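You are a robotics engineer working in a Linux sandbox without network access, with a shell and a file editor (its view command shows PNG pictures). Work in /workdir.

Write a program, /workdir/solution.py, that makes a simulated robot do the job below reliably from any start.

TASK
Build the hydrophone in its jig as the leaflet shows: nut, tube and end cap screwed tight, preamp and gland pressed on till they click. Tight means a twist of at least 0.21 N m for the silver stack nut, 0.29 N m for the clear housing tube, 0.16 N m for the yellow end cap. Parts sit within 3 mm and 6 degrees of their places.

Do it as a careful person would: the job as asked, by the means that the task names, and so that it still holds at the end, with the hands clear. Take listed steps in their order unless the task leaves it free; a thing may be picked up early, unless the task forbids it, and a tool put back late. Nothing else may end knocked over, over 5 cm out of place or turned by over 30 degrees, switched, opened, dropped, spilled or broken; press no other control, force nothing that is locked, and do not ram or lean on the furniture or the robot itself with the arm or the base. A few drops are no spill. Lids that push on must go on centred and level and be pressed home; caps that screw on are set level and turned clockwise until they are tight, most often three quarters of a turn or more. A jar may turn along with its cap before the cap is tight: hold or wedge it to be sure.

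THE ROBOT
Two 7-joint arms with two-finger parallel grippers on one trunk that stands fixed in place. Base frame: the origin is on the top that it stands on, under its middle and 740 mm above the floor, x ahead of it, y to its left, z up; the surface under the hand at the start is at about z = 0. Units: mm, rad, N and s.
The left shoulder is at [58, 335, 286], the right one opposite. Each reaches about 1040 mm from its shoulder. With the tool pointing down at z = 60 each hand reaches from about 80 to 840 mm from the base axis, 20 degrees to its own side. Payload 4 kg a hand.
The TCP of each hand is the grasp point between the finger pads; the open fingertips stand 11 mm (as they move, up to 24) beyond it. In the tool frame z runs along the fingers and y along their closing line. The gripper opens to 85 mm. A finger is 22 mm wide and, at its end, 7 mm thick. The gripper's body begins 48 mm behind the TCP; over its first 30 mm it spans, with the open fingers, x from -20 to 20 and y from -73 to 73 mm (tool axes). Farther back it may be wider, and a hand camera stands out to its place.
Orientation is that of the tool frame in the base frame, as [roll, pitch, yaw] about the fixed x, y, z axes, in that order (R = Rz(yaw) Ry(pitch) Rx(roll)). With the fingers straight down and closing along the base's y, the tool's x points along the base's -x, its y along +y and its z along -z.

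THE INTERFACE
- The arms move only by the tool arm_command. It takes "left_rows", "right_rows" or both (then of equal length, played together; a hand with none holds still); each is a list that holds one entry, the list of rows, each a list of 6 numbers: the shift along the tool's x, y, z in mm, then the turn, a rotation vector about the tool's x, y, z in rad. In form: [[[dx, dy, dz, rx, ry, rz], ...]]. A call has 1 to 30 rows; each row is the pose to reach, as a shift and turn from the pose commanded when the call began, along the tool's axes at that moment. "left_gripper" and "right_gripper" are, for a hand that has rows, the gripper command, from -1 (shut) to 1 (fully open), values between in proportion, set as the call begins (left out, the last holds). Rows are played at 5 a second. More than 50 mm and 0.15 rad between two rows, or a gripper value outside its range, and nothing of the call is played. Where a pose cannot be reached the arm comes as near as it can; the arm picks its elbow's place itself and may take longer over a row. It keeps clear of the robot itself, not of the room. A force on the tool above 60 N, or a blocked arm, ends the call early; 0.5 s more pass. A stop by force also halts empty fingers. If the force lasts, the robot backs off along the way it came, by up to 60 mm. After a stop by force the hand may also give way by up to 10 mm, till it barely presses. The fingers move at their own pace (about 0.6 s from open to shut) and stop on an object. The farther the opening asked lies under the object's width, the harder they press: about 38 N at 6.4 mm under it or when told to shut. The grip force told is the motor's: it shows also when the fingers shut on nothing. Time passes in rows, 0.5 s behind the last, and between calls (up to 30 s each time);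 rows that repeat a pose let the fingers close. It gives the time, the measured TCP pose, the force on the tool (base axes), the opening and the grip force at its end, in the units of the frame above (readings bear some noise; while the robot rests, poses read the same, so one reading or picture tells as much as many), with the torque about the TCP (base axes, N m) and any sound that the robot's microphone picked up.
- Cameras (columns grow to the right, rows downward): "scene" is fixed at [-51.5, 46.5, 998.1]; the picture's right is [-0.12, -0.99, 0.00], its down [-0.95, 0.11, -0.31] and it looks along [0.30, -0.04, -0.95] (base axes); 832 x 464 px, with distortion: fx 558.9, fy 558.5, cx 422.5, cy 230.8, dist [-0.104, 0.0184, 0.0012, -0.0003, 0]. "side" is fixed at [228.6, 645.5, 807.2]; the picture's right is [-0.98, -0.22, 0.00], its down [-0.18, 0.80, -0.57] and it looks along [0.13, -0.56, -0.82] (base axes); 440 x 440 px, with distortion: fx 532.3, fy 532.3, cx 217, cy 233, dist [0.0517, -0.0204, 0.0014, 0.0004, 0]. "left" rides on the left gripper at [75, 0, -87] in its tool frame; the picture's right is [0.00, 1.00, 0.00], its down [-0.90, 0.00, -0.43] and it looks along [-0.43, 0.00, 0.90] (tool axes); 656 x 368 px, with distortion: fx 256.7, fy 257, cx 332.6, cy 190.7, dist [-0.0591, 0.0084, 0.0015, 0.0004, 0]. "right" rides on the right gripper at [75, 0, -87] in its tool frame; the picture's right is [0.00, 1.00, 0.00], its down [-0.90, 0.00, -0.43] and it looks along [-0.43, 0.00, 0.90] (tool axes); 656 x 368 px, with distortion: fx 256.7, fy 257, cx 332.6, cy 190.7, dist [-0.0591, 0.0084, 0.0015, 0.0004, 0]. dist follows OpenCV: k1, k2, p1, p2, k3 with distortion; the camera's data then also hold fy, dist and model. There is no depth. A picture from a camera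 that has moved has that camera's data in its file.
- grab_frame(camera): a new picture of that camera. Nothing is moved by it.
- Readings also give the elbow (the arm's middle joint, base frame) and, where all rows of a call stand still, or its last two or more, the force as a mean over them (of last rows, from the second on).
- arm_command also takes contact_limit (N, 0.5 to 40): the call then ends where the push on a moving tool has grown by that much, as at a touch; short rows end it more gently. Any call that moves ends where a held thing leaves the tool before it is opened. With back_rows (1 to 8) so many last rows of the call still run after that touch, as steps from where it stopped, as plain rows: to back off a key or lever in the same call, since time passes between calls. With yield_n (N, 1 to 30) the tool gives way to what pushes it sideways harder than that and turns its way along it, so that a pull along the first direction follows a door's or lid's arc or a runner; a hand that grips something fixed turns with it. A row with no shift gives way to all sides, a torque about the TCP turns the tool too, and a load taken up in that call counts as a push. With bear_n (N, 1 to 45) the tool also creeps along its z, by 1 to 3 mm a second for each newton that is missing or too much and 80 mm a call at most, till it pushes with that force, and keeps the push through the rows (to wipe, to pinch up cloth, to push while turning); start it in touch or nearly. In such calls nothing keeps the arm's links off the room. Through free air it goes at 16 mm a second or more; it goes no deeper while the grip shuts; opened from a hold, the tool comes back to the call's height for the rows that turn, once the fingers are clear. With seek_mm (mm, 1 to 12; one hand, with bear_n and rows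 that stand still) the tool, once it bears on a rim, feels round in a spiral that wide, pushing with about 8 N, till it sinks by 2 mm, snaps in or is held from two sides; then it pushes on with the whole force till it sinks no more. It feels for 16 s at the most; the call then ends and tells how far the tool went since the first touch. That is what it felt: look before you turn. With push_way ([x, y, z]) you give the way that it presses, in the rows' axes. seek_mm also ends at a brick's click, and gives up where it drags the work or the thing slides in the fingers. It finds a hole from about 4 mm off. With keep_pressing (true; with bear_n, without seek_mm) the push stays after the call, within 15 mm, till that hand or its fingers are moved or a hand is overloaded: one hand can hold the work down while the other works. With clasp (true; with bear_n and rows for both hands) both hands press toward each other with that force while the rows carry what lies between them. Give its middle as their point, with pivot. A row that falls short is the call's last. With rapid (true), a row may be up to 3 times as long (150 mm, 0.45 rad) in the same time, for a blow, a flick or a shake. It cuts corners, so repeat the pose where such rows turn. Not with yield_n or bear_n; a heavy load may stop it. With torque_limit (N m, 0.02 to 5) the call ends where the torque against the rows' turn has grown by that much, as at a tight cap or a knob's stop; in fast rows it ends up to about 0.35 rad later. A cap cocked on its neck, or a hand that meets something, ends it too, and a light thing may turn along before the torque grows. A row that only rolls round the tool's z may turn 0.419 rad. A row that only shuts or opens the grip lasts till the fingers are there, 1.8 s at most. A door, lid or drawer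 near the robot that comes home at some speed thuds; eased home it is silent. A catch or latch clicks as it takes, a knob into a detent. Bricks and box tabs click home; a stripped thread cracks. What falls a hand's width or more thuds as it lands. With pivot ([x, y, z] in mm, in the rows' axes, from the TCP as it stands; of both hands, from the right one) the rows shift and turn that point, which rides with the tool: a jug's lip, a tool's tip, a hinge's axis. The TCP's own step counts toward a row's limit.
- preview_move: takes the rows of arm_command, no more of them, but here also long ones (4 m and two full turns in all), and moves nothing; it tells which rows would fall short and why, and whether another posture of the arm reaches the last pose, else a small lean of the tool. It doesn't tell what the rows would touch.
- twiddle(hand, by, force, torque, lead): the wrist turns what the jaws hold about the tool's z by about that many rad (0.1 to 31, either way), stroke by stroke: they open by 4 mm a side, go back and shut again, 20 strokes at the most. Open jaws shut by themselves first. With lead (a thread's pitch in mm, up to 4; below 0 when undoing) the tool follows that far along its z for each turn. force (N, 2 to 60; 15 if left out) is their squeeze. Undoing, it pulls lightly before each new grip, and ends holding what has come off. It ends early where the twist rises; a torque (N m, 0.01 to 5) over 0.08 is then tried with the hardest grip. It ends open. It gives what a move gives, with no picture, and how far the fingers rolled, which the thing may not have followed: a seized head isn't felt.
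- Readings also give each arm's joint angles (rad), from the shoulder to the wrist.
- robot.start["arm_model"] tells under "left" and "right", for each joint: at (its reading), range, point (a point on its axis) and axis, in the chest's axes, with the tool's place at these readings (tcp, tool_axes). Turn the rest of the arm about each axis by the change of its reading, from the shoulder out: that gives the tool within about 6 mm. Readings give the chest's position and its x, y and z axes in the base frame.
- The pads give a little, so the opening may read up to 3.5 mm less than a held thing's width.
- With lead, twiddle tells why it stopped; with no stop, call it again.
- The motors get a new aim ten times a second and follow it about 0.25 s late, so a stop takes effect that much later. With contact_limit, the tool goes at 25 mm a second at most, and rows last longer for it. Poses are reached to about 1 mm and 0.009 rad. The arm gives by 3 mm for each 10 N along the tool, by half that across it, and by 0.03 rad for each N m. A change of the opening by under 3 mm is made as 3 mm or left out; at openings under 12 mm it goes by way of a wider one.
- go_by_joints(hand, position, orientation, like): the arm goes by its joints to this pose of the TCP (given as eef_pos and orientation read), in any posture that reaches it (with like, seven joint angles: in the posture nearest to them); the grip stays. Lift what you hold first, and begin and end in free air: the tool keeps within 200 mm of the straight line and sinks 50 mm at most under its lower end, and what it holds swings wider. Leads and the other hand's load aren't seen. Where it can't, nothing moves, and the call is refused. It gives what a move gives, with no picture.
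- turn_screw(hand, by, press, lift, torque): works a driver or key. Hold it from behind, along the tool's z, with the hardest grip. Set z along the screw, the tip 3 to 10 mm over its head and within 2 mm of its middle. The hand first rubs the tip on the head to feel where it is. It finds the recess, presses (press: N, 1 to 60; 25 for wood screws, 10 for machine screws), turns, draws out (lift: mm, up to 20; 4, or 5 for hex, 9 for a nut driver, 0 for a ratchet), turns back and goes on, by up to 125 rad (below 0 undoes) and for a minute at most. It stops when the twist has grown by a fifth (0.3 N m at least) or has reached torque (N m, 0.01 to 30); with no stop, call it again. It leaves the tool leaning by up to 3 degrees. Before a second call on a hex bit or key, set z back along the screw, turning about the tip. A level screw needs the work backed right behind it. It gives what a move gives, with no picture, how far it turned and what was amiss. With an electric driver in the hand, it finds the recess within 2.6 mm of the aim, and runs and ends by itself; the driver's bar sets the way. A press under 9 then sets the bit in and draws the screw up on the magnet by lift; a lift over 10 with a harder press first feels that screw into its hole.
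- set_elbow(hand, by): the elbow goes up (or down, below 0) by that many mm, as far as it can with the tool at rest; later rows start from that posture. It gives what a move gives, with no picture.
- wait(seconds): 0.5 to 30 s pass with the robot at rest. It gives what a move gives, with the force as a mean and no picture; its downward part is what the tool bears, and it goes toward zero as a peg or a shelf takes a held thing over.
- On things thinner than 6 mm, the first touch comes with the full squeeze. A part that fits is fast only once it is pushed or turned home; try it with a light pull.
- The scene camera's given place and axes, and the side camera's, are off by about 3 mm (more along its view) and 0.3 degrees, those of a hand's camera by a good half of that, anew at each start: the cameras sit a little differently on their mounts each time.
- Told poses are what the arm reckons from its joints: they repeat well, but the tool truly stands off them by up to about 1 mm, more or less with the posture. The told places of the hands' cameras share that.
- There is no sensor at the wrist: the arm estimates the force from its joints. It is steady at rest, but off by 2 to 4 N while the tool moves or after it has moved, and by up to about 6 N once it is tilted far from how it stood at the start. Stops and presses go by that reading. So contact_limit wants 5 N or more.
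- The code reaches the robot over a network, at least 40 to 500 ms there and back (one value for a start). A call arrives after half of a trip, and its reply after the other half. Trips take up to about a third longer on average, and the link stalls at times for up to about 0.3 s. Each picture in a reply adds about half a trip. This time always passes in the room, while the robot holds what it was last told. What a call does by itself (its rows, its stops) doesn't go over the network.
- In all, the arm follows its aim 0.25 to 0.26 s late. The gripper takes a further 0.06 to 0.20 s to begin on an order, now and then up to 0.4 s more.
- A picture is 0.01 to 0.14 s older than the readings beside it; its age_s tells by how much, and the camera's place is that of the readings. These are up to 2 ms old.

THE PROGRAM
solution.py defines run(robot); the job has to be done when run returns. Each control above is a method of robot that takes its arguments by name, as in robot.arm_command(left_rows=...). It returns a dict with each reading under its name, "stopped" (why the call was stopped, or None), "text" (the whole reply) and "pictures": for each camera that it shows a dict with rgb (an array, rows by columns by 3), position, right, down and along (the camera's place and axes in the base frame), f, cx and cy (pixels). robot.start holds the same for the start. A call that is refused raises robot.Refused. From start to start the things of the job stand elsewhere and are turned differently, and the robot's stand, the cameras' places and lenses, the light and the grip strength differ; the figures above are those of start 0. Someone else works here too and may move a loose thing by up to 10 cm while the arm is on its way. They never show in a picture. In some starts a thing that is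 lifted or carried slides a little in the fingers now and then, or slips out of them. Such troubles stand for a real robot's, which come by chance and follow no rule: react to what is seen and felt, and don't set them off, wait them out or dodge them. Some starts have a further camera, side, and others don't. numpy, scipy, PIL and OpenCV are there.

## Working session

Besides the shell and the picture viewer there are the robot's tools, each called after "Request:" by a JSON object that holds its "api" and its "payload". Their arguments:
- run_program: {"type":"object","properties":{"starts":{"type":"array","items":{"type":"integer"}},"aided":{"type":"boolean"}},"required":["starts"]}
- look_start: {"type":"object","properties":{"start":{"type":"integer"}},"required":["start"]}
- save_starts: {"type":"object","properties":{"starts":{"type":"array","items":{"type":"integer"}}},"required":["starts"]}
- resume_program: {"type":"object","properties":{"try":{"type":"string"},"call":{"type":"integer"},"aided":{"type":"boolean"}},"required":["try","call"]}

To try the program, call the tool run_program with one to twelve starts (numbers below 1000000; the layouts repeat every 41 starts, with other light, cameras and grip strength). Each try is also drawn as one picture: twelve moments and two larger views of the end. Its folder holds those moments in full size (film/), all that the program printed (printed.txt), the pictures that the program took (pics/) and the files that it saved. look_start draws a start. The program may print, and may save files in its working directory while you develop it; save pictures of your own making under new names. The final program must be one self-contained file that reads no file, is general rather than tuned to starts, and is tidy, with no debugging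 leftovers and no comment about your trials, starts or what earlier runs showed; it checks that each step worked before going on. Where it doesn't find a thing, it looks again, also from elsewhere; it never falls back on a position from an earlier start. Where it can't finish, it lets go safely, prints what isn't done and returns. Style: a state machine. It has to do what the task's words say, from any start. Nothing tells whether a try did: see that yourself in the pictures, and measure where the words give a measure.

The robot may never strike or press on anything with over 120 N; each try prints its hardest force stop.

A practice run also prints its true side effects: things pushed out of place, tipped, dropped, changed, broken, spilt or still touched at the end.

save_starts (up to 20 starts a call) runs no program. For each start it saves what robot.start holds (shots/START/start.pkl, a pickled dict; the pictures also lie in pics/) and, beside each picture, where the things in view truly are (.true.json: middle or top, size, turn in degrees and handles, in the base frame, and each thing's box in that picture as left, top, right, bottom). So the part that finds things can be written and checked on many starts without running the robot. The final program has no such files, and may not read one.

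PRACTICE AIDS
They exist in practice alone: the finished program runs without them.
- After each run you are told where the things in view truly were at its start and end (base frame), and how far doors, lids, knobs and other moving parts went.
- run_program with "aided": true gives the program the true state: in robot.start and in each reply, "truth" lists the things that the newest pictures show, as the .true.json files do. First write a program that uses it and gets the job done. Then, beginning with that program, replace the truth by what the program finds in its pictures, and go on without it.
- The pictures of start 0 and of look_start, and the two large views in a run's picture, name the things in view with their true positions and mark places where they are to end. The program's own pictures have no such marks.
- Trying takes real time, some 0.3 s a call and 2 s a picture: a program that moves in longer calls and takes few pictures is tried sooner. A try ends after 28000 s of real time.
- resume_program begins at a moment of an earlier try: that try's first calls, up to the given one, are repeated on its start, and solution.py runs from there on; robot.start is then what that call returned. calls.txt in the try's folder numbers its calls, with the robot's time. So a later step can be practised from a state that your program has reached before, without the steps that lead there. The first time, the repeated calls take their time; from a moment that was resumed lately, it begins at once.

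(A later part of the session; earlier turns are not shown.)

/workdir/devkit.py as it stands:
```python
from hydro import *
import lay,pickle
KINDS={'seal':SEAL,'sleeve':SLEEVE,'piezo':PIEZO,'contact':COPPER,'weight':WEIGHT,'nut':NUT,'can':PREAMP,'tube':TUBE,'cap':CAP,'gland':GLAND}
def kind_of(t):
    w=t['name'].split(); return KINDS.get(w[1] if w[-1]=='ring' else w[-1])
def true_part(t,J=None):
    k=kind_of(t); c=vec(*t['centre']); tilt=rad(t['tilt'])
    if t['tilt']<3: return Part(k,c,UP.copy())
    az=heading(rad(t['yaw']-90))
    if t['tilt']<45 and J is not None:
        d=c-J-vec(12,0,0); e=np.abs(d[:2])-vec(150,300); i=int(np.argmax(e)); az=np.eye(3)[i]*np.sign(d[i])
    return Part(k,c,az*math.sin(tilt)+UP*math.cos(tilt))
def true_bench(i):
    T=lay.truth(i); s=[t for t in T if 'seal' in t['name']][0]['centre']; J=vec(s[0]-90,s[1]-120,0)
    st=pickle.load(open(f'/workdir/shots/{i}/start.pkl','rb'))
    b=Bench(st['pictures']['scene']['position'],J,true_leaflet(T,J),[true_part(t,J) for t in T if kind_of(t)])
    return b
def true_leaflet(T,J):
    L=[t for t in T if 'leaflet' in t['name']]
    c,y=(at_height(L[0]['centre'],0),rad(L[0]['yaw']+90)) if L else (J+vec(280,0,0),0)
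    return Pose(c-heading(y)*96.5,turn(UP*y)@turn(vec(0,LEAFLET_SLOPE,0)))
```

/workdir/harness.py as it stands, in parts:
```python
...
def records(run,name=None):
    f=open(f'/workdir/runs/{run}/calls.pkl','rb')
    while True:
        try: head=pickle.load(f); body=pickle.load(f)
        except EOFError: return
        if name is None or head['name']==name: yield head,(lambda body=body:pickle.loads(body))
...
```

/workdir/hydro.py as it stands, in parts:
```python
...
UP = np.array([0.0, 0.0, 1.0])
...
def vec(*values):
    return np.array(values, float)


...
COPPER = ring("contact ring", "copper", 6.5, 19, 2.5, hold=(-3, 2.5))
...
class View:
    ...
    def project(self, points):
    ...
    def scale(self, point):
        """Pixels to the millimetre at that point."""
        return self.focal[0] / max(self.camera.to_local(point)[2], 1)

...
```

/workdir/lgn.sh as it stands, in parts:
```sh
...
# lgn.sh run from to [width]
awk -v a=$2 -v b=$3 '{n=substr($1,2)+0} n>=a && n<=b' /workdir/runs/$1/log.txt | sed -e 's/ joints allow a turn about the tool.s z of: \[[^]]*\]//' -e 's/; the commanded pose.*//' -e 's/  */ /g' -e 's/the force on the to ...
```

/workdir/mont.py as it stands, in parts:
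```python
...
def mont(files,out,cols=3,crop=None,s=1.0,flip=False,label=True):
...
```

Request:
{"api": "run_program", "payload": {"starts": [96,97,98,99,100,101,102,103,104,105], "aided": true}}

```text
start 96: the program ran to its end; ended at 523 s after 293 calls; force stops 0; side effects: none; picture: runs/036_start96/film.png
truly, at the start (base frame, mm): red seal ring middle [445.0, 130.0, 20.0], turned -88.0 degrees; blue insulating sleeve middle [270.0, 302.0, 32.0], turned 13.0 degrees; cream piezo ring middle [360.0, 180.0, 21.0], turned -94.0 degrees; copper contact ring middle [285.0, -95.0, 20.0], turned -85.0 degrees; cream piezo ring middle [360.0, 250.0, 21.0], turned -89.0 degrees; copper contact ring middle [285.0, -165.0, 20.0], turned -89.0 degrees; cream piezo ring middle [285.0, 180.0, 21.0], turned -89.0 degrees; copper contact ring middle [360.0, -95.0, 20.0], turned -90.0 degrees; cream piezo ring middle [285.0, 250.0, 21.0], turned -94.0 degrees; brass tail weight middle [281.0, -228.0, 16.0], turned 105.0 degrees; silver stack nut middle [363.0, -184.0, 16.0], turned 28.0 degrees; green preamp can middle [315.0, -367.0, 9.0], turned -28.0 degrees; clear housing tube middle [523.0, 294.0, 35.0], turned 12.0 degrees; yellow end cap middle [479.0, -36.0, 19.0], turned 39.0 degrees; black cable gland middle [501.0, -316.0, 10.0], turned -65.0 degrees; hydrophone leaflet middle [635.0, 10.0, 133.0], turned -90.0 degrees
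truly, at the end (base frame, mm): red seal ring middle [354.0, 11.0, 22.0], turned -86.0 degrees; blue insulating sleeve middle [355.0, 10.0, 57.0], turned 28.0 degrees; cream piezo ring middle [355.0, 11.0, 38.0], turned -115.0 degrees; copper contact ring middle [285.0, -95.0, 20.0], turned -85.0 degrees; cream piezo ring middle [360.0, 250.0, 21.0], turned -89.0 degrees; copper contact ring middle [355.0, 9.0, 50.0], turned -89.0 degrees; cream piezo ring middle [285.0, 180.0, 21.0], turned -89.0 degrees; copper contact ring middle [356.0, 10.0, 45.0], turned -87.0 degrees; cream piezo ring middle [285.0, 250.0, 21.0], turned -94.0 degrees; brass tail weight middle [281.0, -228.0, 16.0], turned 105.0 degrees; silver stack nut middle [363.0, -184.0, 16.0], turned 28.0 degrees; green preamp can middle [315.0, -367.0, 9.0], turned -28.0 degrees; clear housing tube middle [465.0, 260.0, 65.0], turned 104.0 degrees; yellow end cap middle [479.0, -35.0, 19.0], turned 39.0 degrees; black cable gland middle [501.0, -316.0, 10.0], turned -65.0 degrees; hydrophone foot middle [355.0, 11.0, 66.0], turned -90.0 degrees
LOWER: the seal ring has slipped out of the fingers
LOWER: the sleeve has slipped out of the fingers
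LOWER: the piezo ring has slipped out of the fingers
LOWER: the contact ring has slipped out of the fingers
LOWER: the contact ring has slipped out of the fingers
CHECK: the contact ring is not on the work
Not done: contact ring, piezo ring, contact ring, piezo ring, contact ring, piezo ring, tail weight, stack nut, preamp, housing tube, end cap, cable gland.
sim 523 real 703 cpu 71 MB 314

start 97: the program ran to its end; ended at 868 s after 453 calls; force stops 0; side effects: hy nut was dropped, not set down; picture: runs/036_start97/film.png
truly, at the start (base frame, mm): red seal ring middle [445.0, 130.0, 20.0], turned -88.0 degrees; blue insulating sleeve middle [326.0, 292.0, 32.0], turned 180.0 degrees; cream piezo ring middle [360.0, 180.0, 21.0], turned -94.0 degrees; copper contact ring middle [285.0, -95.0, 20.0], turned -85.0 degrees; cream piezo ring middle [360.0, 250.0, 21.0], turned -89.0 degrees; copper contact ring middle [285.0, -165.0, 20.0], turned -89.0 degrees; cream piezo ring middle [285.0, 180.0, 21.0], turned -89.0 degrees; copper contact ring middle [360.0, -95.0, 20.0], turned -90.0 degrees; cream piezo ring middle [285.0, 250.0, 21.0], turned -94.0 degrees; brass tail weight middle [397.0, -228.0, 16.0], turned 93.0 degrees; silver stack nut middle [379.0, -360.0, 7.0], turned 110.0 degrees; green preamp can middle [329.0, -231.0, 18.0], turned -109.0 degrees; clear housing tube middle [428.0, 217.0, 36.0], turned 28.0 degrees; yellow end cap middle [445.0, -60.0, 19.0], turned 157.0 degrees; black cable gland middle [489.0, -263.0, 19.0], turned 176.0 degrees; hydrophone leaflet middle [648.0, 0.0, 133.0], turned -90.0 degrees
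truly, at the end (base frame, mm): red seal ring middle [445.0, 130.0, 20.0], turned -88.0 degrees; blue insulating sleeve middle [326.0, 292.0, 32.0], turned 180.0 degrees; cream piezo ring middle [360.0, 180.0, 21.0], turned -94.0 degrees; copper contact ring middle [285.0, -95.0, 20.0], turned -85.0 degrees; cream piezo ring middle [360.0, 250.0, 21.0], turned -89.0 degrees; copper contact ring middle [285.0, -165.0, 20.0], turned -89.0 degrees; cream piezo ring middle [285.0, 180.0, 21.0], turned -89.0 degrees; copper contact ring middle [360.0, -95.0, 20.0], turned -90.0 degrees; cream piezo ring middle [285.0, 250.0, 21.0], turned -94.0 degrees; brass tail weight middle [397.0, -228.0, 16.0], turned 93.0 degrees; silver stack nut middle [253.0, 31.0, 16.0], turned -114.0 degrees; green preamp can middle [329.0, -231.0, 18.0], turned -109.0 degrees; clear housing tube middle [444.0, 187.0, 36.0], turned -60.0 degrees; yellow end cap middle [445.0, -60.0, 19.0], turned 157.0 degrees; black cable gland middle [488.0, -271.0, 19.0], turned -95.0 degrees; hydrophone foot middle [355.0, 10.0, 66.0], turned -90.0 degrees
stress stack nut
PICK: the fingers did not get the stack nut
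LOOK: the stack nut is not where it was seen
FIT: injected drop
FIT: injected drop
FIT: injected drop
FIT: injected drop
FIT: injected drop
FIT: injected drop
FIT: injected drop
CHECK: the stack nut is not on the work
FIT: injected drop
FIT: injected drop
PICK: stopped in row 5 (left hand): the held thing left the tool; the commanded pose is now the measured one
FIT: injected drop
Not done: stack nut, seal ring, sleeve, piezo ring, contact ring, piezo ring, contact ring, piezo ring, contact ring, piezo ring, tail weight, preamp, housing tube, end cap, cable gland.
sim 868 real 875 cpu 109 MB 317

start 98: the program ran to its end; ended at 1383 s after 621 calls; force stops 0; side effects: none; picture: runs/036_start98/film.png
truly, at the start (base frame, mm): red seal ring middle [445.0, 130.0, 20.0], turned -88.0 degrees; blue insulating sleeve middle [170.0, 314.0, 23.0], turned -48.0 degrees; cream piezo ring middle [360.0, 180.0, 21.0], turned -94.0 degrees; copper contact ring middle [285.0, -95.0, 20.0], turned -85.0 degrees; cream piezo ring middle [360.0, 250.0, 21.0], turned -89.0 degrees; copper contact ring middle [285.0, -165.0, 20.0], turned -89.0 degrees; cream piezo ring middle [285.0, 180.0, 21.0], turned -89.0 degrees; copper contact ring middle [360.0, -95.0, 20.0], turned -90.0 degrees; cream piezo ring middle [285.0, 250.0, 21.0], turned -94.0 degrees; brass tail weight middle [304.0, -297.0, 14.0], turned 164.0 degrees; silver stack nut middle [103.0, -178.0, 7.0], turned 79.0 degrees; green preamp can middle [402.0, -338.0, 9.0], turned 90.0 degrees; clear housing tube middle [422.0, 258.0, 36.0], turned 65.0 degrees; yellow end cap middle [457.0, -125.0, 19.0], turned 35.0 degrees; black cable gland middle [427.0, -236.0, 19.0], turned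 -3.0 degrees; hydrophone foot middle [355.0, 10.0, 66.0], turned -90.0 degrees
truly, at the end (base frame, mm): red seal ring middle [354.0, 11.0, 22.0], turned -81.0 degrees; blue insulating sleeve middle [187.0, 105.0, 23.0], turned 158.0 degrees; cream piezo ring middle [360.0, 180.0, 21.0], turned -94.0 degrees; copper contact ring middle [285.0, -95.0, 20.0], turned -85.0 degrees; cream piezo ring middle [360.0, 250.0, 21.0], turned -89.0 degrees; copper contact ring middle [285.0, -165.0, 20.0], turned -89.0 degrees; cream piezo ring middle [285.0, 180.0, 21.0], turned -89.0 degrees; copper contact ring middle [360.0, -95.0, 20.0], turned -90.0 degrees; cream piezo ring middle [285.0, 250.0, 21.0], turned -94.0 degrees; brass tail weight middle [304.0, -297.0, 14.0], turned 164.0 degrees; silver stack nut middle [355.0, 10.0, 102.0], turned -76.0 degrees; green preamp can middle [402.0, -338.0, 9.0], turned 90.0 degrees; clear housing tube middle [419.0, 260.0, 36.0], turned 147.0 degrees; yellow end cap middle [457.0, -125.0, 19.0], turned 35.0 degrees; black cable gland middle [427.0, -244.0, 19.0], turned -91.0 degrees; hydrophone foot middle [355.0, 10.0, 66.0], turned -91.0 degrees
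stress stack nut
FIT: injected drop
FIT: injected drop
FIT: injected drop
FIT: injected drop
FIT: injected drop
FIT: injected drop
FIT: injected drop
FIT: injected drop
CHECK: the sleeve is not on the work
FIT: injected drop
FIT: injected drop
Not done: sleeve, piezo ring, contact ring, piezo ring, contact ring, piezo ring, contact ring, piezo ring, tail weight, preamp, housing tube, end cap, cable gland.
sim 1383 real 1355 cpu 168 MB 311

start 99: the program ran to its end; ended at 723 s after 333 calls; force stops 0; side effects: none; picture: runs/036_start99/film.png
truly, at the start (base frame, mm): red seal ring middle [395.0, 80.0, 20.0], turned -88.0 degrees; blue insulating sleeve middle [181.0, 283.0, 6.0], turned 4.0 degrees; cream piezo ring middle [310.0, 130.0, 21.0], turned -94.0 degrees; copper contact ring middle [235.0, -145.0, 20.0], turned -85.0 degrees; cream piezo ring middle [310.0, 200.0, 21.0], turned -89.0 degrees; copper contact ring middle [235.0, -215.0, 20.0], turned -89.0 degrees; cream piezo ring middle [235.0, 130.0, 21.0], turned -89.0 degrees; copper contact ring middle [310.0, -145.0, 20.0], turned -90.0 degrees; cream piezo ring middle [235.0, 200.0, 21.0], turned -94.0 degrees; brass tail weight middle [316.0, -432.0, 7.0], turned 162.0 degrees; silver stack nut middle [168.0, -318.0, 16.0], turned 138.0 degrees; green preamp can middle [184.0, -385.0, 9.0], turned 7.0 degrees; clear housing tube middle [400.0, 234.0, 35.0], turned -21.0 degrees; yellow end cap middle [404.0, -189.0, 19.0], turned -136.0 degrees; black cable gland middle [409.0, -291.0, 18.0], turned 166.0 degrees; hydrophone leaflet middle [586.0, -27.0, 133.0], turned -92.0 degrees
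truly, at the end (base frame, mm): red seal ring middle [307.0, -40.0, 22.0], turned -91.0 degrees; blue insulating sleeve middle [306.0, -41.0, 57.0], turned 76.0 degrees; cream piezo ring middle [306.0, -41.0, 38.0], turned -100.0 degrees; copper contact ring middle [305.0, -40.0, 50.0], turned -60.0 degrees; cream piezo ring middle [310.0, 200.0, 21.0], turned -89.0 degrees; copper contact ring middle [235.0, -215.0, 20.0], turned -89.0 degrees; cream piezo ring middle [235.0, 130.0, 21.0], turned -89.0 degrees; copper contact ring middle [306.0, -41.0, 45.0], turned -79.0 degrees; cream piezo ring middle [235.0, 200.0, 21.0], turned -94.0 degrees; brass tail weight middle [316.0, -432.0, 7.0], turned 162.0 degrees; silver stack nut middle [168.0, -318.0, 16.0], turned 138.0 degrees; green preamp can middle [184.0, -385.0, 9.0], turned 7.0 degrees; clear housing tube middle [114.0, -179.0, 56.0], turned -11.0 degrees; yellow end cap middle [404.0, -189.0, 19.0], turned -136.0 degrees; black cable gland middle [409.0, -291.0, 18.0], turned 166.0 degrees; hydrophone foot middle [305.0, -40.0, 66.0], turned -90.0 degrees
LOWER: the seal ring has slipped out of the fingers
LOWER: the piezo ring has slipped out of the fingers
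LOWER: the contact ring has slipped out of the fingers
CHECK: the contact ring is not on the work
Not done: contact ring, piezo ring, contact ring, piezo ring, contact ring, piezo ring, tail weight, stack nut, preamp, housing tube, end cap, cable gland.
sim 723 real 913 cpu 114 MB 322

start 100: the program ran to its end; ended at 630 s after 351 calls; force stops 0; side effects: none; picture: runs/036_start100/film.png
truly, at the start (base frame, mm): red seal ring middle [445.0, 130.0, 20.0], turned -88.0 degrees; blue insulating sleeve middle [358.0, 87.0, 32.0], turned 134.0 degrees; cream piezo ring middle [360.0, 180.0, 21.0], turned -94.0 degrees; copper contact ring middle [285.0, -95.0, 20.0], turned -85.0 degrees; cream piezo ring middle [360.0, 250.0, 21.0], turned -89.0 degrees; copper contact ring middle [285.0, -165.0, 20.0], turned -89.0 degrees; cream piezo ring middle [285.0, 180.0, 21.0], turned -89.0 degrees; copper contact ring middle [360.0, -95.0, 20.0], turned -90.0 degrees; cream piezo ring middle [285.0, 250.0, 21.0], turned -94.0 degrees; brass tail weight middle [370.0, -230.0, 16.0], turned 24.0 degrees; silver stack nut middle [358.0, -343.0, 7.0], turned 51.0 degrees; green preamp can middle [297.0, -249.0, 18.0], turned 100.0 degrees; clear housing tube middle [453.0, 264.0, 36.0], turned 110.0 degrees; yellow end cap middle [465.0, -79.0, 19.0], turned -100.0 degrees; black cable gland middle [499.0, -202.0, 19.0], turned -14.0 degrees; hydrophone foot middle [355.0, 10.0, 66.0], turned -90.0 degrees
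truly, at the end (base frame, mm): red seal ring middle [356.0, 10.0, 22.0], turned -94.0 degrees; blue insulating sleeve middle [356.0, 10.0, 57.0], turned 134.0 degrees; cream piezo ring middle [356.0, 11.0, 38.0], turned -89.0 degrees; copper contact ring middle [356.0, 11.0, 58.0], turned -86.0 degrees; cream piezo ring middle [360.0, 250.0, 21.0], turned -89.0 degrees; copper contact ring middle [357.0, 10.0, 63.0], turned -87.0 degrees; cream piezo ring middle [356.0, 11.0, 51.0], turned -104.0 degrees; copper contact ring middle [356.0, 10.0, 45.0], turned -74.0 degrees; cream piezo ring middle [285.0, 250.0, 21.0], turned -94.0 degrees; brass tail weight middle [370.0, -230.0, 16.0], turned 24.0 degrees; silver stack nut middle [358.0, -343.0, 7.0], turned 51.0 degrees; green preamp can middle [297.0, -249.0, 18.0], turned 100.0 degrees; clear housing tube middle [464.0, 349.0, 56.0], turned 74.0 degrees; yellow end cap middle [465.0, -79.0, 19.0], turned -100.0 degrees; black cable gland middle [501.0, -194.0, 19.0], turned 77.0 degrees; hydrophone foot middle [356.0, 10.0, 66.0], turned -90.0 degrees
LOWER: the seal ring has slipped out of the fingers
LOWER: the contact ring has slipped out of the fingers
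CHECK: the contact ring is not on the work
Not done: contact ring, piezo ring, contact ring, piezo ring, tail weight, stack nut, preamp, housing tube, end cap, cable gland.
sim 630 real 859 cpu 99 MB 310

start 101: the program ran to its end; ended at 1599 s after 766 calls; force stops 0; side effects: none; picture: runs/036_start101/film.png
truly, at the start (base frame, mm): red seal ring middle [445.0, 180.0, 20.0], turned -88.0 degrees; blue insulating sleeve middle [376.0, 384.0, 6.0], turned 0.0 degrees; cream piezo ring middle [360.0, 230.0, 21.0], turned -94.0 degrees; copper contact ring middle [285.0, -45.0, 20.0], turned -85.0 degrees; cream piezo ring middle [360.0, 300.0, 21.0], turned -89.0 degrees; copper contact ring middle [285.0, -115.0, 20.0], turned -89.0 degrees; cream piezo ring middle [285.0, 230.0, 21.0], turned -89.0 degrees; copper contact ring middle [360.0, -45.0, 20.0], turned -90.0 degrees; cream piezo ring middle [285.0, 300.0, 21.0], turned -94.0 degrees; brass tail weight middle [210.0, -212.0, 14.0], turned -150.0 degrees; silver stack nut middle [370.0, -98.0, 16.0], turned -59.0 degrees; green preamp can middle [276.0, -234.0, 18.0], turned 6.0 degrees; clear housing tube middle [447.0, 63.0, 36.0], turned 76.0 degrees; yellow end cap middle [438.0, -197.0, 19.0], turned 98.0 degrees; black cable gland middle [495.0, -216.0, 19.0], turned -162.0 degrees; hydrophone foot middle [355.0, 60.0, 66.0], turned -90.0 degrees
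truly, at the end (base frame, mm): red seal ring middle [354.0, 60.0, 21.0], turned -88.0 degrees; cream piezo ring middle [356.0, 60.0, 38.0], turned -112.0 degrees; copper contact ring middle [356.0, 60.0, 57.0], turned -91.0 degrees; cream piezo ring middle [356.0, 60.0, 64.0], turned -107.0 degrees; copper contact ring middle [356.0, 59.0, 70.0], turned -76.0 degrees; cream piezo ring middle [356.0, 61.0, 51.0], turned -93.0 degrees; copper contact ring middle [356.0, 60.0, 44.0], turned -46.0 degrees; cream piezo ring middle [356.0, 59.0, 76.0], turned -100.0 degrees; brass tail weight middle [356.0, 60.0, 87.0], turned -80.0 degrees; silver stack nut middle [355.0, 60.0, 101.0], turned 95.0 degrees; green preamp can middle [355.0, 60.0, 118.0], turned 88.0 degrees; clear housing tube middle [355.0, 60.0, 80.0], turned 75.0 degrees; yellow end cap middle [355.0, 60.0, 136.0], turned 113.0 degrees; black cable gland middle [355.0, 60.0, 157.0], turned -130.0 degrees
LOWER: the seal ring has slipped out of the fingers
PRESS: stopped in row 6 (right hand): the held thing left the tool; the commanded pose is now the measured one
LOWER: the sleeve has slipped out of the fingers
PICK: stopped in row 6 (right hand): the held thing left the tool; the commanded pose is now the measured one
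LOWER: the contact ring has slipped out of the fingers
LOWER: the piezo ring has slipped out of the fingers
LOWER: the piezo ring has slipped out of the fingers
PICK: the hand met something on its way to the tail weight
LOWER: the tail weight has slipped out of the fingers
LOWER: the preamp has slipped out of the fingers
CHECK: the preamp is not on the work
PICK: the preamp has moved
LOWER: the housing tube has slipped out of the fingers
LOWER: the end cap has slipped out of the fingers
The hydrophone is built.
sim 1599 real 2044 cpu 161 MB 318

start 102: the program ran to its end; ended at 724 s after 446 calls; force stops 0; side effects: none; picture: runs/036_start102/film.png
truly, at the start (base frame, mm): red seal ring middle [395.0, 80.0, 20.0], turned -88.0 degrees; blue insulating sleeve middle [226.0, 257.0, 32.0], turned 47.0 degrees; cream piezo ring middle [310.0, 130.0, 21.0], turned -94.0 degrees; copper contact ring middle [235.0, -145.0, 20.0], turned -85.0 degrees; cream piezo ring middle [310.0, 200.0, 21.0], turned -89.0 degrees; copper contact ring middle [235.0, -215.0, 20.0], turned -89.0 degrees; cream piezo ring middle [235.0, 130.0, 21.0], turned -89.0 degrees; copper contact ring middle [310.0, -145.0, 20.0], turned -90.0 degrees; cream piezo ring middle [235.0, 200.0, 21.0], turned -94.0 degrees; brass tail weight middle [173.0, -332.0, 16.0], turned -149.0 degrees; silver stack nut middle [271.0, -265.0, 16.0], turned -16.0 degrees; green preamp can middle [174.0, -265.0, 18.0], turned 120.0 degrees; clear housing tube middle [417.0, 265.0, 35.0], turned 88.0 degrees; yellow end cap middle [373.0, -358.0, 16.0], turned 77.0 degrees; black cable gland middle [439.0, -6.0, 19.0], turned -124.0 degrees; hydrophone leaflet middle [589.0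, -36.0, 133.0], turned -88.0 degrees
truly, at the end (base frame, mm): red seal ring middle [395.0, 80.0, 20.0], turned -88.0 degrees; blue insulating sleeve middle [226.0, 257.0, 32.0], turned 47.0 degrees; cream piezo ring middle [310.0, 130.0, 21.0], turned -94.0 degrees; copper contact ring middle [235.0, -145.0, 20.0], turned -85.0 degrees; cream piezo ring middle [310.0, 200.0, 21.0], turned -89.0 degrees; copper contact ring middle [235.0, -215.0, 20.0], turned -89.0 degrees; cream piezo ring middle [235.0, 130.0, 21.0], turned -89.0 degrees; copper contact ring middle [310.0, -145.0, 20.0], turned -90.0 degrees; cream piezo ring middle [235.0, 200.0, 21.0], turned -94.0 degrees; brass tail weight middle [173.0, -332.0, 16.0], turned -149.0 degrees; silver stack nut middle [483.0, -14.0, 10.0], turned 77.0 degrees; green preamp can middle [174.0, -265.0, 18.0], turned 120.0 degrees; clear housing tube middle [422.0, 265.0, 35.0], turned 42.0 degrees; yellow end cap middle [373.0, -358.0, 16.0], turned 77.0 degrees; black cable gland middle [475.0, 23.0, 9.0], turned 177.0 degrees; field kit board middle [190.0, 320.0, -220.0], turned -90.0 degrees
stress stack nut
FIT: injected drop
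FIT: injected drop
FIT: injected drop
CHECK: the stack nut is not on the work
LOOK: the stack nut is not where it was seen
LOOK: the stack nut is not where it was seen
LOOK: the stack nut is not where it was seen
LOOK: the stack nut is not where it was seen
LOOK: the stack nut is not where it was seen
LOOK: the stack nut is not where it was seen
LOOK: the stack nut is not where it was seen
Not done: stack nut, seal ring, sleeve, piezo ring, contact ring, piezo ring, contact ring, piezo ring, contact ring, piezo ring, tail weight, preamp, housing tube, end cap, cable gland.
sim 724 real 835 cpu 119 MB 308

start 103: the program ran to its end; ended at 1195 s after 513 calls; force stops 0; side effects: hy nut was dropped, not set down; picture: runs/036_start103/film.png
truly, at the start (base frame, mm): red seal ring middle [395.0, 130.0, 20.0], turned -88.0 degrees; blue insulating sleeve middle [344.0, 117.0, 32.0], turned -20.0 degrees; cream piezo ring middle [310.0, 180.0, 21.0], turned -94.0 degrees; copper contact ring middle [235.0, -95.0, 20.0], turned -85.0 degrees; cream piezo ring middle [310.0, 250.0, 21.0], turned -89.0 degrees; copper contact ring middle [235.0, -165.0, 20.0], turned -89.0 degrees; cream piezo ring middle [235.0, 180.0, 21.0], turned -89.0 degrees; copper contact ring middle [310.0, -95.0, 20.0], turned -90.0 degrees; cream piezo ring middle [235.0, 250.0, 21.0], turned -94.0 degrees; brass tail weight middle [250.0, -240.0, 16.0], turned -8.0 degrees; silver stack nut middle [172.0, -314.0, 7.0], turned -165.0 degrees; green preamp can middle [235.0, -361.0, 9.0], turned -170.0 degrees; clear housing tube middle [443.0, -19.0, 36.0], turned 44.0 degrees; yellow end cap middle [437.0, -148.0, 19.0], turned -11.0 degrees; black cable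 gland middle [374.0, -37.0, 19.0], turned -78.0 degrees; hydrophone leaflet middle [596.0, 2.0, 133.0], turned -90.0 degrees
truly, at the end (base frame, mm): red seal ring middle [292.0, -56.0, 22.0], turned -131.0 degrees; blue insulating sleeve middle [344.0, 117.0, 32.0], turned -20.0 degrees; cream piezo ring middle [310.0, 180.0, 21.0], turned -94.0 degrees; copper contact ring middle [235.0, -95.0, 20.0], turned -85.0 degrees; cream piezo ring middle [310.0, 250.0, 21.0], turned -89.0 degrees; copper contact ring middle [235.0, -165.0, 20.0], turned -89.0 degrees; cream piezo ring middle [235.0, 180.0, 21.0], turned -89.0 degrees; copper contact ring middle [310.0, -96.0, 20.0], turned -88.0 degrees; cream piezo ring middle [235.0, 250.0, 21.0], turned -94.0 degrees; brass tail weight middle [250.0, -240.0, 16.0], turned -8.0 degrees; silver stack nut middle [305.0, 10.0, 102.0], turned -3.0 degrees; green preamp can middle [235.0, -361.0, 9.0], turned -170.0 degrees; clear housing tube middle [454.0, -31.0, 35.0], turned -42.0 degrees; yellow end cap middle [437.0, -148.0, 19.0], turned -11.0 degrees; black cable gland middle [379.0, -36.0, 18.0], turned 12.0 degrees; hydrophone foot middle [305.0, 10.0, 66.0], turned -91.0 degrees
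stress stack nut
FIT: injected drop
FIT: injected drop
FIT: injected drop
FIT: injected drop
FIT: injected drop
FIT: injected drop
FIT: injected drop
FIT: injected drop
FIT: injected drop
CHECK: the seal ring is not on the work
FIT: injected drop
Not done: seal ring, sleeve, piezo ring, contact ring, piezo ring, contact ring, piezo ring, contact ring, piezo ring, tail weight, preamp, housing tube, end cap, cable gland.
sim 1195 real 1209 cpu 118 MB 313

start 104: the program ran to its end; ended at 1834 s after 753 calls; force stops 0; side effects: none; picture: runs/036_start104/film.png
truly, at the start (base frame, mm): red seal ring middle [445.0, 30.0, 20.0], turned -88.0 degrees; blue insulating sleeve middle [224.0, 206.0, 32.0], turned -46.0 degrees; cream piezo ring middle [360.0, 80.0, 21.0], turned -94.0 degrees; copper contact ring middle [285.0, -195.0, 20.0], turned -85.0 degrees; cream piezo ring middle [360.0, 150.0, 21.0], turned -89.0 degrees; copper contact ring middle [285.0, -265.0, 20.0], turned -89.0 degrees; cream piezo ring middle [285.0, 80.0, 21.0], turned -89.0 degrees; copper contact ring middle [360.0, -195.0, 20.0], turned -90.0 degrees; cream piezo ring middle [285.0, 150.0, 21.0], turned -94.0 degrees; brass tail weight middle [402.0, -316.0, 16.0], turned 94.0 degrees; silver stack nut middle [285.0, -440.0, 7.0], turned -94.0 degrees; green preamp can middle [210.0, -318.0, 16.0], turned 166.0 degrees; clear housing tube middle [485.0, 168.0, 36.0], turned 108.0 degrees; yellow end cap middle [442.0, -175.0, 19.0], turned 18.0 degrees; black cable gland middle [442.0, -234.0, 19.0], turned 98.0 degrees; hydrophone leaflet middle [647.0, -72.0, 133.0], turned -91.0 degrees
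truly, at the end (base frame, mm): red seal ring middle [356.0, -90.0, 21.0], turned -86.0 degrees; cream piezo ring middle [355.0, -90.0, 38.0], turned -103.0 degrees; copper contact ring middle [355.0, -90.0, 57.0], turned -77.0 degrees; cream piezo ring middle [356.0, -90.0, 63.0], turned -132.0 degrees; copper contact ring middle [355.0, -91.0, 70.0], turned -106.0 degrees; cream piezo ring middle [355.0, -90.0, 51.0], turned -91.0 degrees; copper contact ring middle [355.0, -90.0, 44.0], turned -77.0 degrees; cream piezo ring middle [356.0, -91.0, 76.0], turned -111.0 degrees; brass tail weight middle [355.0, -90.0, 87.0], turned 120.0 degrees; silver stack nut middle [355.0, -90.0, 101.0], turned 101.0 degrees; green preamp can middle [355.0, -90.0, 118.0], turned 135.0 degrees; clear housing tube middle [355.0, -90.0, 80.0], turned 59.0 degrees; yellow end cap middle [355.0, -90.0, 136.0], turned 17.0 degrees; black cable gland middle [355.0, -90.0, 157.0], turned -145.0 degrees; hydrophone foot middle [355.0, -90.0, 66.0], turned -91.0 degrees; hydrophone kit board middle [365.0, -90.0, 12.0], turned -90.0 degrees
LOWER: the seal ring has slipped out of the fingers
LOWER: the piezo ring has slipped out of the fingers
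LOWER: the piezo ring has slipped out of the fingers
LOWER: the contact ring has slipped out of the fingers
LOWER: the tail weight has slipped out of the fingers
LOWER: the stack nut has slipped out of the fingers
CHECK: the stack nut is not on the work
PICK: the hand met something on its way to the preamp
PICK: the hand met something on its way to the preamp
LOWER: the preamp has slipped out of the fingers
CHECK: the preamp is not on the work
LOWER: the end cap has slipped out of the fingers
The hydrophone is built.
sim 1833 real 2311 cpu 161 MB 310

start 105: the program ran to its end; ended at 596 s after 267 calls; force stops 0; side effects: none; picture: runs/036_start105/film.png
truly, at the start (base frame, mm): red seal ring middle [445.0, 230.0, 20.0], turned -88.0 degrees; blue insulating sleeve middle [174.0, 284.0, 23.0], turned -168.0 degrees; cream piezo ring middle [360.0, 280.0, 21.0], turned -94.0 degrees; copper contact ring middle [285.0, 5.0, 20.0], turned -85.0 degrees; cream piezo ring middle [360.0, 350.0, 21.0], turned -89.0 degrees; copper contact ring middle [285.0, -65.0, 20.0], turned -89.0 degrees; cream piezo ring middle [285.0, 280.0, 21.0], turned -89.0 degrees; copper contact ring middle [360.0, 5.0, 20.0], turned -90.0 degrees; cream piezo ring middle [285.0, 350.0, 21.0], turned -94.0 degrees; brass tail weight middle [315.0, -232.0, 7.0], turned -146.0 degrees; silver stack nut middle [210.0, -224.0, 7.0], turned 159.0 degrees; green preamp can middle [362.0, -69.0, 18.0], turned 38.0 degrees; clear housing tube middle [494.0, 156.0, 35.0], turned 53.0 degrees; yellow end cap middle [433.0, 28.0, 19.0], turned 80.0 degrees; black cable gland middle [492.0, -132.0, 18.0], turned 156.0 degrees; hydrophone leaflet middle [642.0,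 100.0, 133.0], turned -89.0 degrees
truly, at the end (base frame, mm): red seal ring middle [354.0, 107.0, 30.0], turned -69.0 degrees; blue insulating sleeve middle [174.0, 284.0, 23.0], turned -168.0 degrees; cream piezo ring middle [360.0, 280.0, 21.0], turned -94.0 degrees; copper contact ring middle [285.0, 5.0, 20.0], turned -85.0 degrees; cream piezo ring middle [360.0, 350.0, 21.0], turned -89.0 degrees; copper contact ring middle [285.0, -65.0, 20.0], turned -89.0 degrees; cream piezo ring middle [285.0, 280.0, 21.0], turned -89.0 degrees; copper contact ring middle [360.0, 5.0, 20.0], turned -90.0 degrees; cream piezo ring middle [285.0, 350.0, 21.0], turned -94.0 degrees; brass tail weight middle [315.0, -232.0, 7.0], turned -146.0 degrees; silver stack nut middle [210.0, -224.0, 7.0], turned 159.0 degrees; green preamp can middle [362.0, -69.0, 18.0], turned 38.0 degrees; clear housing tube middle [465.0, -271.0, 56.0], turned 124.0 degrees; yellow end cap middle [433.0, 28.0, 19.0], turned 80.0 degrees; black cable gland middle [492.0, -132.0, 18.0], turned 156.0 degrees; hydrophone foot middle [355.0, 110.0, 66.0], turned -90.0 degrees
LOOK: the housing tube is not where it was seen
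LOWER: the seal ring has slipped out of the fingers
Not done: seal ring, sleeve, piezo ring, contact ring, piezo ring, contact ring, piezo ring, contact ring, piezo ring, tail weight, stack nut, preamp, housing tube, end cap, cable gland.
sim 596 real 678 cpu 78 MB 312
```

```bash
cd /workdir && for s in 96 99 100; do echo == $s; n=$(grep -n "is not on the work" runs/036_start$s/log.txt | head -1 | cut -d: -f1); sed -n "$((n-14)),$((n))p" runs/036_start$s/log.txt | sed -e 's/ joints allow a turn about the tool.s z of: \[[^]]*\]//' -e 's/; the commanded pose.*//' -e 's/  */ /g' | cut -c1-170; done; echo == 105; n=$(grep -n "INJECT" runs/036_start105/log.txt | head -1 | cut -d: -f1); sed -n "$n,$((n+32))p" runs/036_start105/log.txt | sed -e 's/ joints allow a turn about the tool.s z of: \[[^]]*\]//' -e 's/; the commanded pose.*//' -e 's/  */ /g' | cut -c1-170
```

```text
== 96
[207 361] CHECK 3 r cpu 62
[210 365] find_on_work contact ring [354.9 10. 72.4] ax [ 0. -0. 1.] true [356.0, 10.0, 77.0] tilt 40 err [-1.1 -0. -4.6] sc 0.20
[210 365] RETAKE 3 r cpu 63
[214 371] LOWER 3 r cpu 63
[215 372] arm_command {} p [356.0, 10.0, 92.0] F [0.2, -1.1, 2.1] Mz 0.15 w 37.3 q7 -1.045 | right stopped in row 3 (right hand): the force on the tool changed by as much
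[216 385] arm_command {'bear_n': 7, 'seek_mm': 3} p [350.7, -0.8, 89.1] F [-0.1, -2.4, 8.7] Mz 0.05 w 23.9 q7 -1.115 | right the right tool went since the first touch: [-
[217 386] TROUBLE the contact ring has slipped out of the fingers
[217 386] RECOVER 3 r cpu 63
[220 390] CHECK 3 r cpu 63
[223 393] find_on_work None
[226 397] find_on_work None
[228 400] ELBOW arm_command right [ 340. -255. 591.] off [165. -88. -63.] q [ 0.3 0.8 -1.1 1.9 0.8 1. 1.4]
[229 403] set_elbow {'by': 63.07393734932373} p [297.0, 10.3, 113.4] F [0.0, -0.6, 3.2] Mz 0.1 w 85.1 q7 1.941 | 
[230 403] find_on_work None
[230 403] TROUBLE the contact ring is not on the work
== 99
[216 482] take_stock conta 0.66; conta 0.63; contact ring [ 310. -144.6 19.2] ax [0. 0. 1.] true [310.0, -145.0, 20.0] tilt 0 err [-0. 0.4 -0.8] 0.50
[216 482] PICK 3 r cpu 104
[220 488] find_again shift [ 0.2 0.3 -0. ] true [310.0, -145.0, 20.0] tilt 0 err [ 0.2 0.7 -0.8] sc 0.70
[224 498] FIT 3 r cpu 104
[227 500] find_held change [0. 0. 0.3] 0.3deg true [306.0, -40.0, 137.0] tilt 1 err [ 0.2 1. -0.3] sc 0.46
[227 500] find_rod [305.3 -40.1 -0. ] change [ 0.2 -0.3 -0. ]
[228 502] LOWER 3 r cpu 105
[231 508] INJECT contact ring off [ 0.9 -0.6 0. ] z 116 width 5.8
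[231 508] TROUBLE the contact ring has slipped out of the fingers
[231 508] RECOVER 3 r cpu 105
[234 511] CHECK 3 r cpu 105
[237 515] find_on_work None
[240 519] find_on_work None
[243 523] find_on_work None
[243 523] TROUBLE the contact ring is not on the work
== 100
[241 443] take_stock contact ring [285.4 -93.6 19. ] ax [0. 0. 1.] true [285.0, -95.0, 20.0] tilt 0 err [ 0.4 1.4 -1. ] 0.45
[241 443] PICK 5 r cpu 88
[245 446] find_again shift [ 0.1 -0.4 -0. ] true [285.0, -95.0, 20.0] tilt 0 err [ 0.6 1. -1. ] sc 0.71
[249 454] FIT 5 r cpu 88
[252 457] find_held change [-0.2 -0.3 -0.2] 0.3deg true [355.0, 9.0, 138.0] tilt 1 err [-0.2 1.2 -0.5] sc 0.48
[252 457] find_rod [356. 10.8 -0. ] change [ 0.4 -0.2 -0. ]
[253 458] LOWER 5 r cpu 89
[256 462] INJECT contact ring off [-1. 0.4 0. ] z 134 width 0.0
[256 462] TROUBLE the contact ring has slipped out of the fingers
[256 462] RECOVER 5 r cpu 89
[259 465] CHECK 5 r cpu 89
[262 468] find_on_work None
[265 471] find_on_work None
[268 474] find_on_work None
[268 474] TROUBLE the contact ring is not on the work
== 105
[125 267] INJECT seal ring off [ 5.8 -0.4 0. ] z 100 width 0.0
[125 267] TROUBLE the seal ring has slipped out of the fingers
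[125 267] RECOVER 0 r cpu 66
[128 271] CHECK 0 r cpu 66
[131 274] find_on_work seal ring [360.3 106.7 30.6] ax [ 0.3 -0.18 0.94] true [360.0, 107.0, 31.0] tilt 21 err [ 0.3 -0.3 -0.4] sc 0.46
[131 274] NUDGE 0 r cpu 67
[138 294] arm_command {} p [354.8, 114.4, 34.6] F [-0.3, 2.5, 1.4] Mz -0.16 w 85.3 q7 0.311 | right stopped in row 6 (right hand): the force on the tool changed by as muc
[140 297] PRESS 0 r cpu 68
[144 308] arm_command {} p [351.8, 108.0, 49.3] F [-0.4, 0.1, 1.8] Mz 0.14 w 47.2 q7 0.627 | right stopped in row 11 (right hand): the force on the tool changed by as muc
[145 312] arm_command {'bear_n': 8} p [351.8, 108.6, 49.0] F [-1.2, 0.8, 7.1] Mz 0.01 w 47.2 q7 0.614 | right
[147 315] CHECK 0 r cpu 68
[150 317] find_on_work seal ring [356.3 104.8 31.3] ax [ 0.07 -0.35 0.94] true [356.0, 104.0, 31.0] tilt 21 err [0.3 0.8 0.3] sc 0.56
[150 317] NUDGE 0 r cpu 69
[157 335] arm_command {} p [354.8, 116.8, 33.3] F [-1.3, 0.3, 2.2] Mz 0.04 w 85.3 q7 0.635 | right stopped in row 9 (right hand): the force on the tool changed by as much
[159 338] PRESS 0 r cpu 69
[163 349] arm_command {} p [350.8, 108.8, 49.0] F [-0.3, 0.9, 2.7] Mz 0.16 w 47.2 q7 0.679 | right stopped in row 11 (right hand): the force on the tool changed by as muc
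[164 352] arm_command {'bear_n': 8} p [351.0, 108.5, 48.7] F [-1.2, 0.7, 7.3] Mz 0.11 w 47.2 q7 0.675 | right
[166 356] CHECK 0 r cpu 69
[170 366] find_on_work seal ring [355.7 104.7 31.1] ax [ 0.06 -0.35 0.94] true [356.0, 104.0, 31.0] tilt 21 err [-0.3 0.7 0.1] sc 0.66
[170 366] NUDGE 0 r cpu 70
[178 394] arm_command {} p [355.1, 117.1, 33.6] F [-0.5, -0.1, 1.5] Mz 0.06 w 85.3 q7 0.7 | right stopped in row 10 (right hand): the force on the tool changed by as much
[180 397] PRESS 0 r cpu 71
[184 408] arm_command {} p [350.8, 108.8, 48.7] F [-1.7, -0.2, 2.5] Mz 0.13 w 47.2 q7 0.651 | right stopped in row 11 (right hand): the force on the tool changed by as mu
[185 412] arm_command {'bear_n': 8} p [350.8, 108.9, 48.5] F [-2.2, 0.1, 8.5] Mz 0.29 w 47.2 q7 0.646 | right
[187 415] CHECK 0 r cpu 71
[190 420] find_on_work seal ring [355.3 103.5 31.2] ax [ 0.04 -0.36 0.93] true [356.0, 103.0, 31.0] tilt 21 err [-0.7 0.5 0.2] sc 0.55
[190 420] NUDGE 0 r cpu 72
[197 442] arm_command {} p [356.9, 118.3, 34.0] F [-0.9, -1.4, 1.6] Mz 0.12 w 85.3 q7 0.942 | right stopped in row 11 (right hand): the force on the tool changed by as mu
[199 445] PRESS 0 r cpu 73
[203 456] arm_command {} p [350.7, 110.4, 48.3] F [-0.5, 1.2, 1.0] Mz 0.11 w 47.2 q7 0.934 | right stopped in row 11 (right hand): the force on the tool changed by as muc
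[204 460] arm_command {'bear_n': 8} p [351.0, 110.7, 48.0] F [-0.4, 1.0, 8.9] Mz 0.2 w 47.2 q7 0.929 | right
[206 463] CHECK 0 r cpu 73
[209 465] find_on_work seal ring [355.9 103.7 31.2] ax [ 0.04 -0.35 0.93] true [356.0, 104.0, 31.0] tilt 21 err [-0.1 -0.3 0.2] sc 0.51
```

```bash
cd /workdir && cat > t/cu.py <<'EOF'
from harness import *; from mont import mont
ims=[]
for run,ns in (('036_start96',(210,223,226,230)),('036_start99',(237,240,243)),('036_start100',(262,265,268))):
    for head,load in records(run,'find_on_work'):
        if head['n'] not in ns: continue
        v,done,rod=load()
        print(run,head['n'],[(t['centre'],t['tilt']) for t in head['truth'] if kind_of(t) is COPPER and np.linalg.norm(vec(*t['centre'][:2])-rod[:2])<20])
        at=rod+UP*70; c=v.project(at); h=int(55*v.scale(at)); im=np.clip(v.picture.rgb,0,255).astype(np.uint8)[:,:,::-1]
        im=cv2.resize(cv2.getRectSubPix(np.ascontiguousarray(im),(2*h,2*h),tuple(map(float,c))),(240,240),interpolation=cv2.INTER_CUBIC)
        cv2.putText(im,f"{run[9:]}:{head['n']}",(2,11),0,.45,(255,0,255),1); ims.append(im)
mont(ims,'v/a.png',5)
EOF
export OMP_NUM_THREADS=1; python - < t/cu.py; for s in 96 99 100 101 104; do echo == $s; grep -A9 "INJECT" runs/036_start$s/log.txt | grep "INJECT\|find_on_work\|RETAKE\|NUDGE\|PRESS" | sed -e 's/  */ /g' -e 's/ax \[[^]]*\]//' -e 's/err.*sc/sc/' | cut -c1-130; done
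```

```text
036_start96 210 [([356.0, 10.0, 77.0], 40)]
036_start96 223 [([355.0, 9.0, 78.0], 41)]
036_start96 226 [([355.0, 9.0, 78.0], 41)]
036_start96 230 [([355.0, 9.0, 78.0], 41)]
036_start99 237 [([306.0, -41.0, 77.0], 39)]
036_start99 240 [([306.0, -41.0, 77.0], 39)]
036_start99 243 [([306.0, -41.0, 77.0], 39)]
036_start100 262 [([354.0, 10.0, 77.0], 40), ([355.0, 9.0, 45.0], 0)]
036_start100 265 [([354.0, 10.0, 77.0], 40), ([355.0, 9.0, 45.0], 0)]
036_start100 268 [([354.0, 10.0, 77.0], 40), ([355.0, 9.0, 45.0], 0)]
== 96
[100 199] INJECT seal ring off [ 3. -7.6 0. ] z 124 width 0.0
[106 204] find_on_work seal ring [352.7 -3.8 32.2]  true [354.0, -1.0, 32.0] tilt 22 sc 0.30
[106 204] NUDGE 0 r cpu 47
[115 227] PRESS 0 r cpu 48
[146 274] INJECT sleeve off [-0.7 0.6 0. ] z 156 width 0.0
[151 279] find_on_work sleeve [355. 10.1 56.9]  true [355.0, 10.0, 57.0] tilt 0 sc 0.47
[175 316] INJECT piezo ring off [1.4 0. 0. ] z 126 width 0.0
[181 324] find_on_work piezo ring [355.2 10.4 38.8]  true [354.0, 10.0, 38.0] tilt 0 sc 0.34
[204 358] INJECT contact ring off [ 2. -0.3 0. ] z 96 width 5.6
[210 365] find_on_work contact ring [354.9 10. 72.4]  true [356.0, 10.0, 77.0] tilt 40 sc 0.20
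[210 365] RETAKE 3 r cpu 63
== 99
[101 258] INJECT seal ring off [-13.7 -1.1 0. ] z 133 width 0.0
[107 263] find_on_work seal ring [294.4 -36.4 30.9]  true [294.0, -36.0, 32.0] tilt 22 sc 0.66
[107 263] NUDGE 0 r cpu 85
[116 288] PRESS 0 r cpu 85
[202 464] INJECT piezo ring off [ 0.1 -0.4 0. ] z 95 width 5.8
[208 471] find_on_work piezo ring [305.9 -39.7 38. ]  true [305.0, -41.0, 38.0] tilt 0 sc 0.35
[231 508] INJECT contact ring off [ 0.9 -0.6 0. ] z 116 width 5.8
[237 515] find_on_work None
[240 519] find_on_work None
[243 523] find_on_work None
== 100
[101 210] INJECT seal ring off [-2.2 9. 0. ] z 101 width 0.0
[107 215] find_on_work seal ring [350.6 15.9 31.1]  true [349.0, 15.0, 32.0] tilt 21 sc 0.68
[107 215] NUDGE 0 r cpu 58
[116 237] PRESS 0 r cpu 58
[256 462] INJECT contact ring off [-1. 0.4 0. ] z 134 width 0.0
[262 468] find_on_work None
[265 471] find_on_work None
[268 474] find_on_work None
== 101
[102 221] INJECT seal ring off [ 9.1 -6.7 0. ] z 126 width 0.0
[108 227] find_on_work seal ring [360.1 42.1 31.8]  true [360.0, 44.0, 31.0] tilt 22 sc 0.48
[108 227] NUDGE 0 r cpu 66
[117 252] PRESS 0 r cpu 66
[175 344] INJECT sleeve off [ 0. -0. 0.] z 150 width 0.0
[180 349] find_on_work sleeve [354.8 58.7 55.5]  true [355.0, 59.0, 57.0] tilt 0 sc 0.46
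[249 452] INJECT contact ring off [-0.2 0.6 0. ] z 125 width 0.0
[255 457] find_on_work contact ring [355. 58.6 45.1]  true [355.0, 60.0, 45.0] tilt 0 sc 0.34
[276 488] INJECT piezo ring off [-1.2 -0. 0. ] z 88 width 5.6
[282 493] find_on_work piezo ring [355.1 58.9 51.1]  true [355.0, 60.0, 51.0] tilt 0 sc 0.33
[384 639] INJECT piezo ring off [0.7 1.1 0. ] z 137 width 0.0
[390 643] find_on_work piezo ring [354.8 58.2 76.4]  true [355.0, 59.0, 77.0] tilt 0 sc 0.47
[458 759] INJECT tail weight off [-1. -0.1 0. ] z 133 width 0.0
[464 765] find_on_work tail weight [355.1 58.8 87. ]  true [355.0, 60.0, 87.0] tilt 0 sc 0.51
[524 1050] INJECT preamp off [-0.5 0. 0. ] z 145 width 0.0
[530 1054] find_on_work None
[533 1057] find_on_work None
[536 1060] find_on_work None
[671 1269] INJECT housing tube off [-0.2 -0.4 0. ] z 191 width 0.0
[676 1274] find_on_work housing tube [355.2 59.9 84.8]  true [355.0, 60.0, 84.0] tilt 0 sc 0.40
[715 1427] INJECT end cap off [ 0.2 -0.3 0. ] z 155 width 0.0
[722 1432] find_on_work end cap [355.1 58.8 141.4]  true [355.0, 60.0, 141.0] tilt 0 sc 0.70
== 104
[99 235] INJECT seal ring off [-3.6 5.3 0. ] z 120 width 0.0
[105 243] find_on_work seal ring [346.9 -78.2 31.2]  true [347.0, -79.0, 32.0] tilt 21 sc 0.52
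[105 243] NUDGE 0 l cpu 63
[114 269] PRESS 0 l cpu 64
[233 487] INJECT piezo ring off [-0.1 -0.2 0. ] z 136 width 0.0
[239 494] find_on_work piezo ring [354.8 -89.1 50.3]  true [355.0, -89.0, 51.0] tilt 0 sc 0.35
[290 577] INJECT piezo ring off [ 1.8 -0.2 0. ] z 99 width 5.8
[296 583] find_on_work piezo ring [355.2 -89.8 77.7]  true [357.0, -90.0, 79.0] tilt 29 sc 0.26
[296 583] RETAKE 6 l cpu 99
[335 676] INJECT contact ring off [0.5 1.8 0. ] z 116 width 5.8
[341 682] find_on_work contact ring [355.1 -90. 70.3]  true [355.0, -90.0, 70.0] tilt 0 sc 0.44
[389 756] INJECT tail weight off [0.4 1. 0. ] z 134 width 0.0
[395 761] find_on_work tail weight [354.9 -89.4 87.8]  true [355.0, -89.0, 87.0] tilt 0 sc 0.54
[438 829] INJECT stack nut off [1.5 1.2 0. ] z 141 width 0.0
[443 834] find_on_work None
[446 836] find_on_work None
[450 847] find_on_work None
[597 1376] INJECT preamp off [-0.6 -0.4 0. ] z 139 width 20.5
[604 1384] find_on_work None
[607 1388] find_on_work None
[611 1399] find_on_work None
[702 1649] INJECT end cap off [-2.1 -0.5 0. ] z 155 width 0.0
[709 1656] find_on_work end cap [355.3 -89.7 141.2]  true [355.0, -90.0, 141.0] tilt 0 sc 0.67
```

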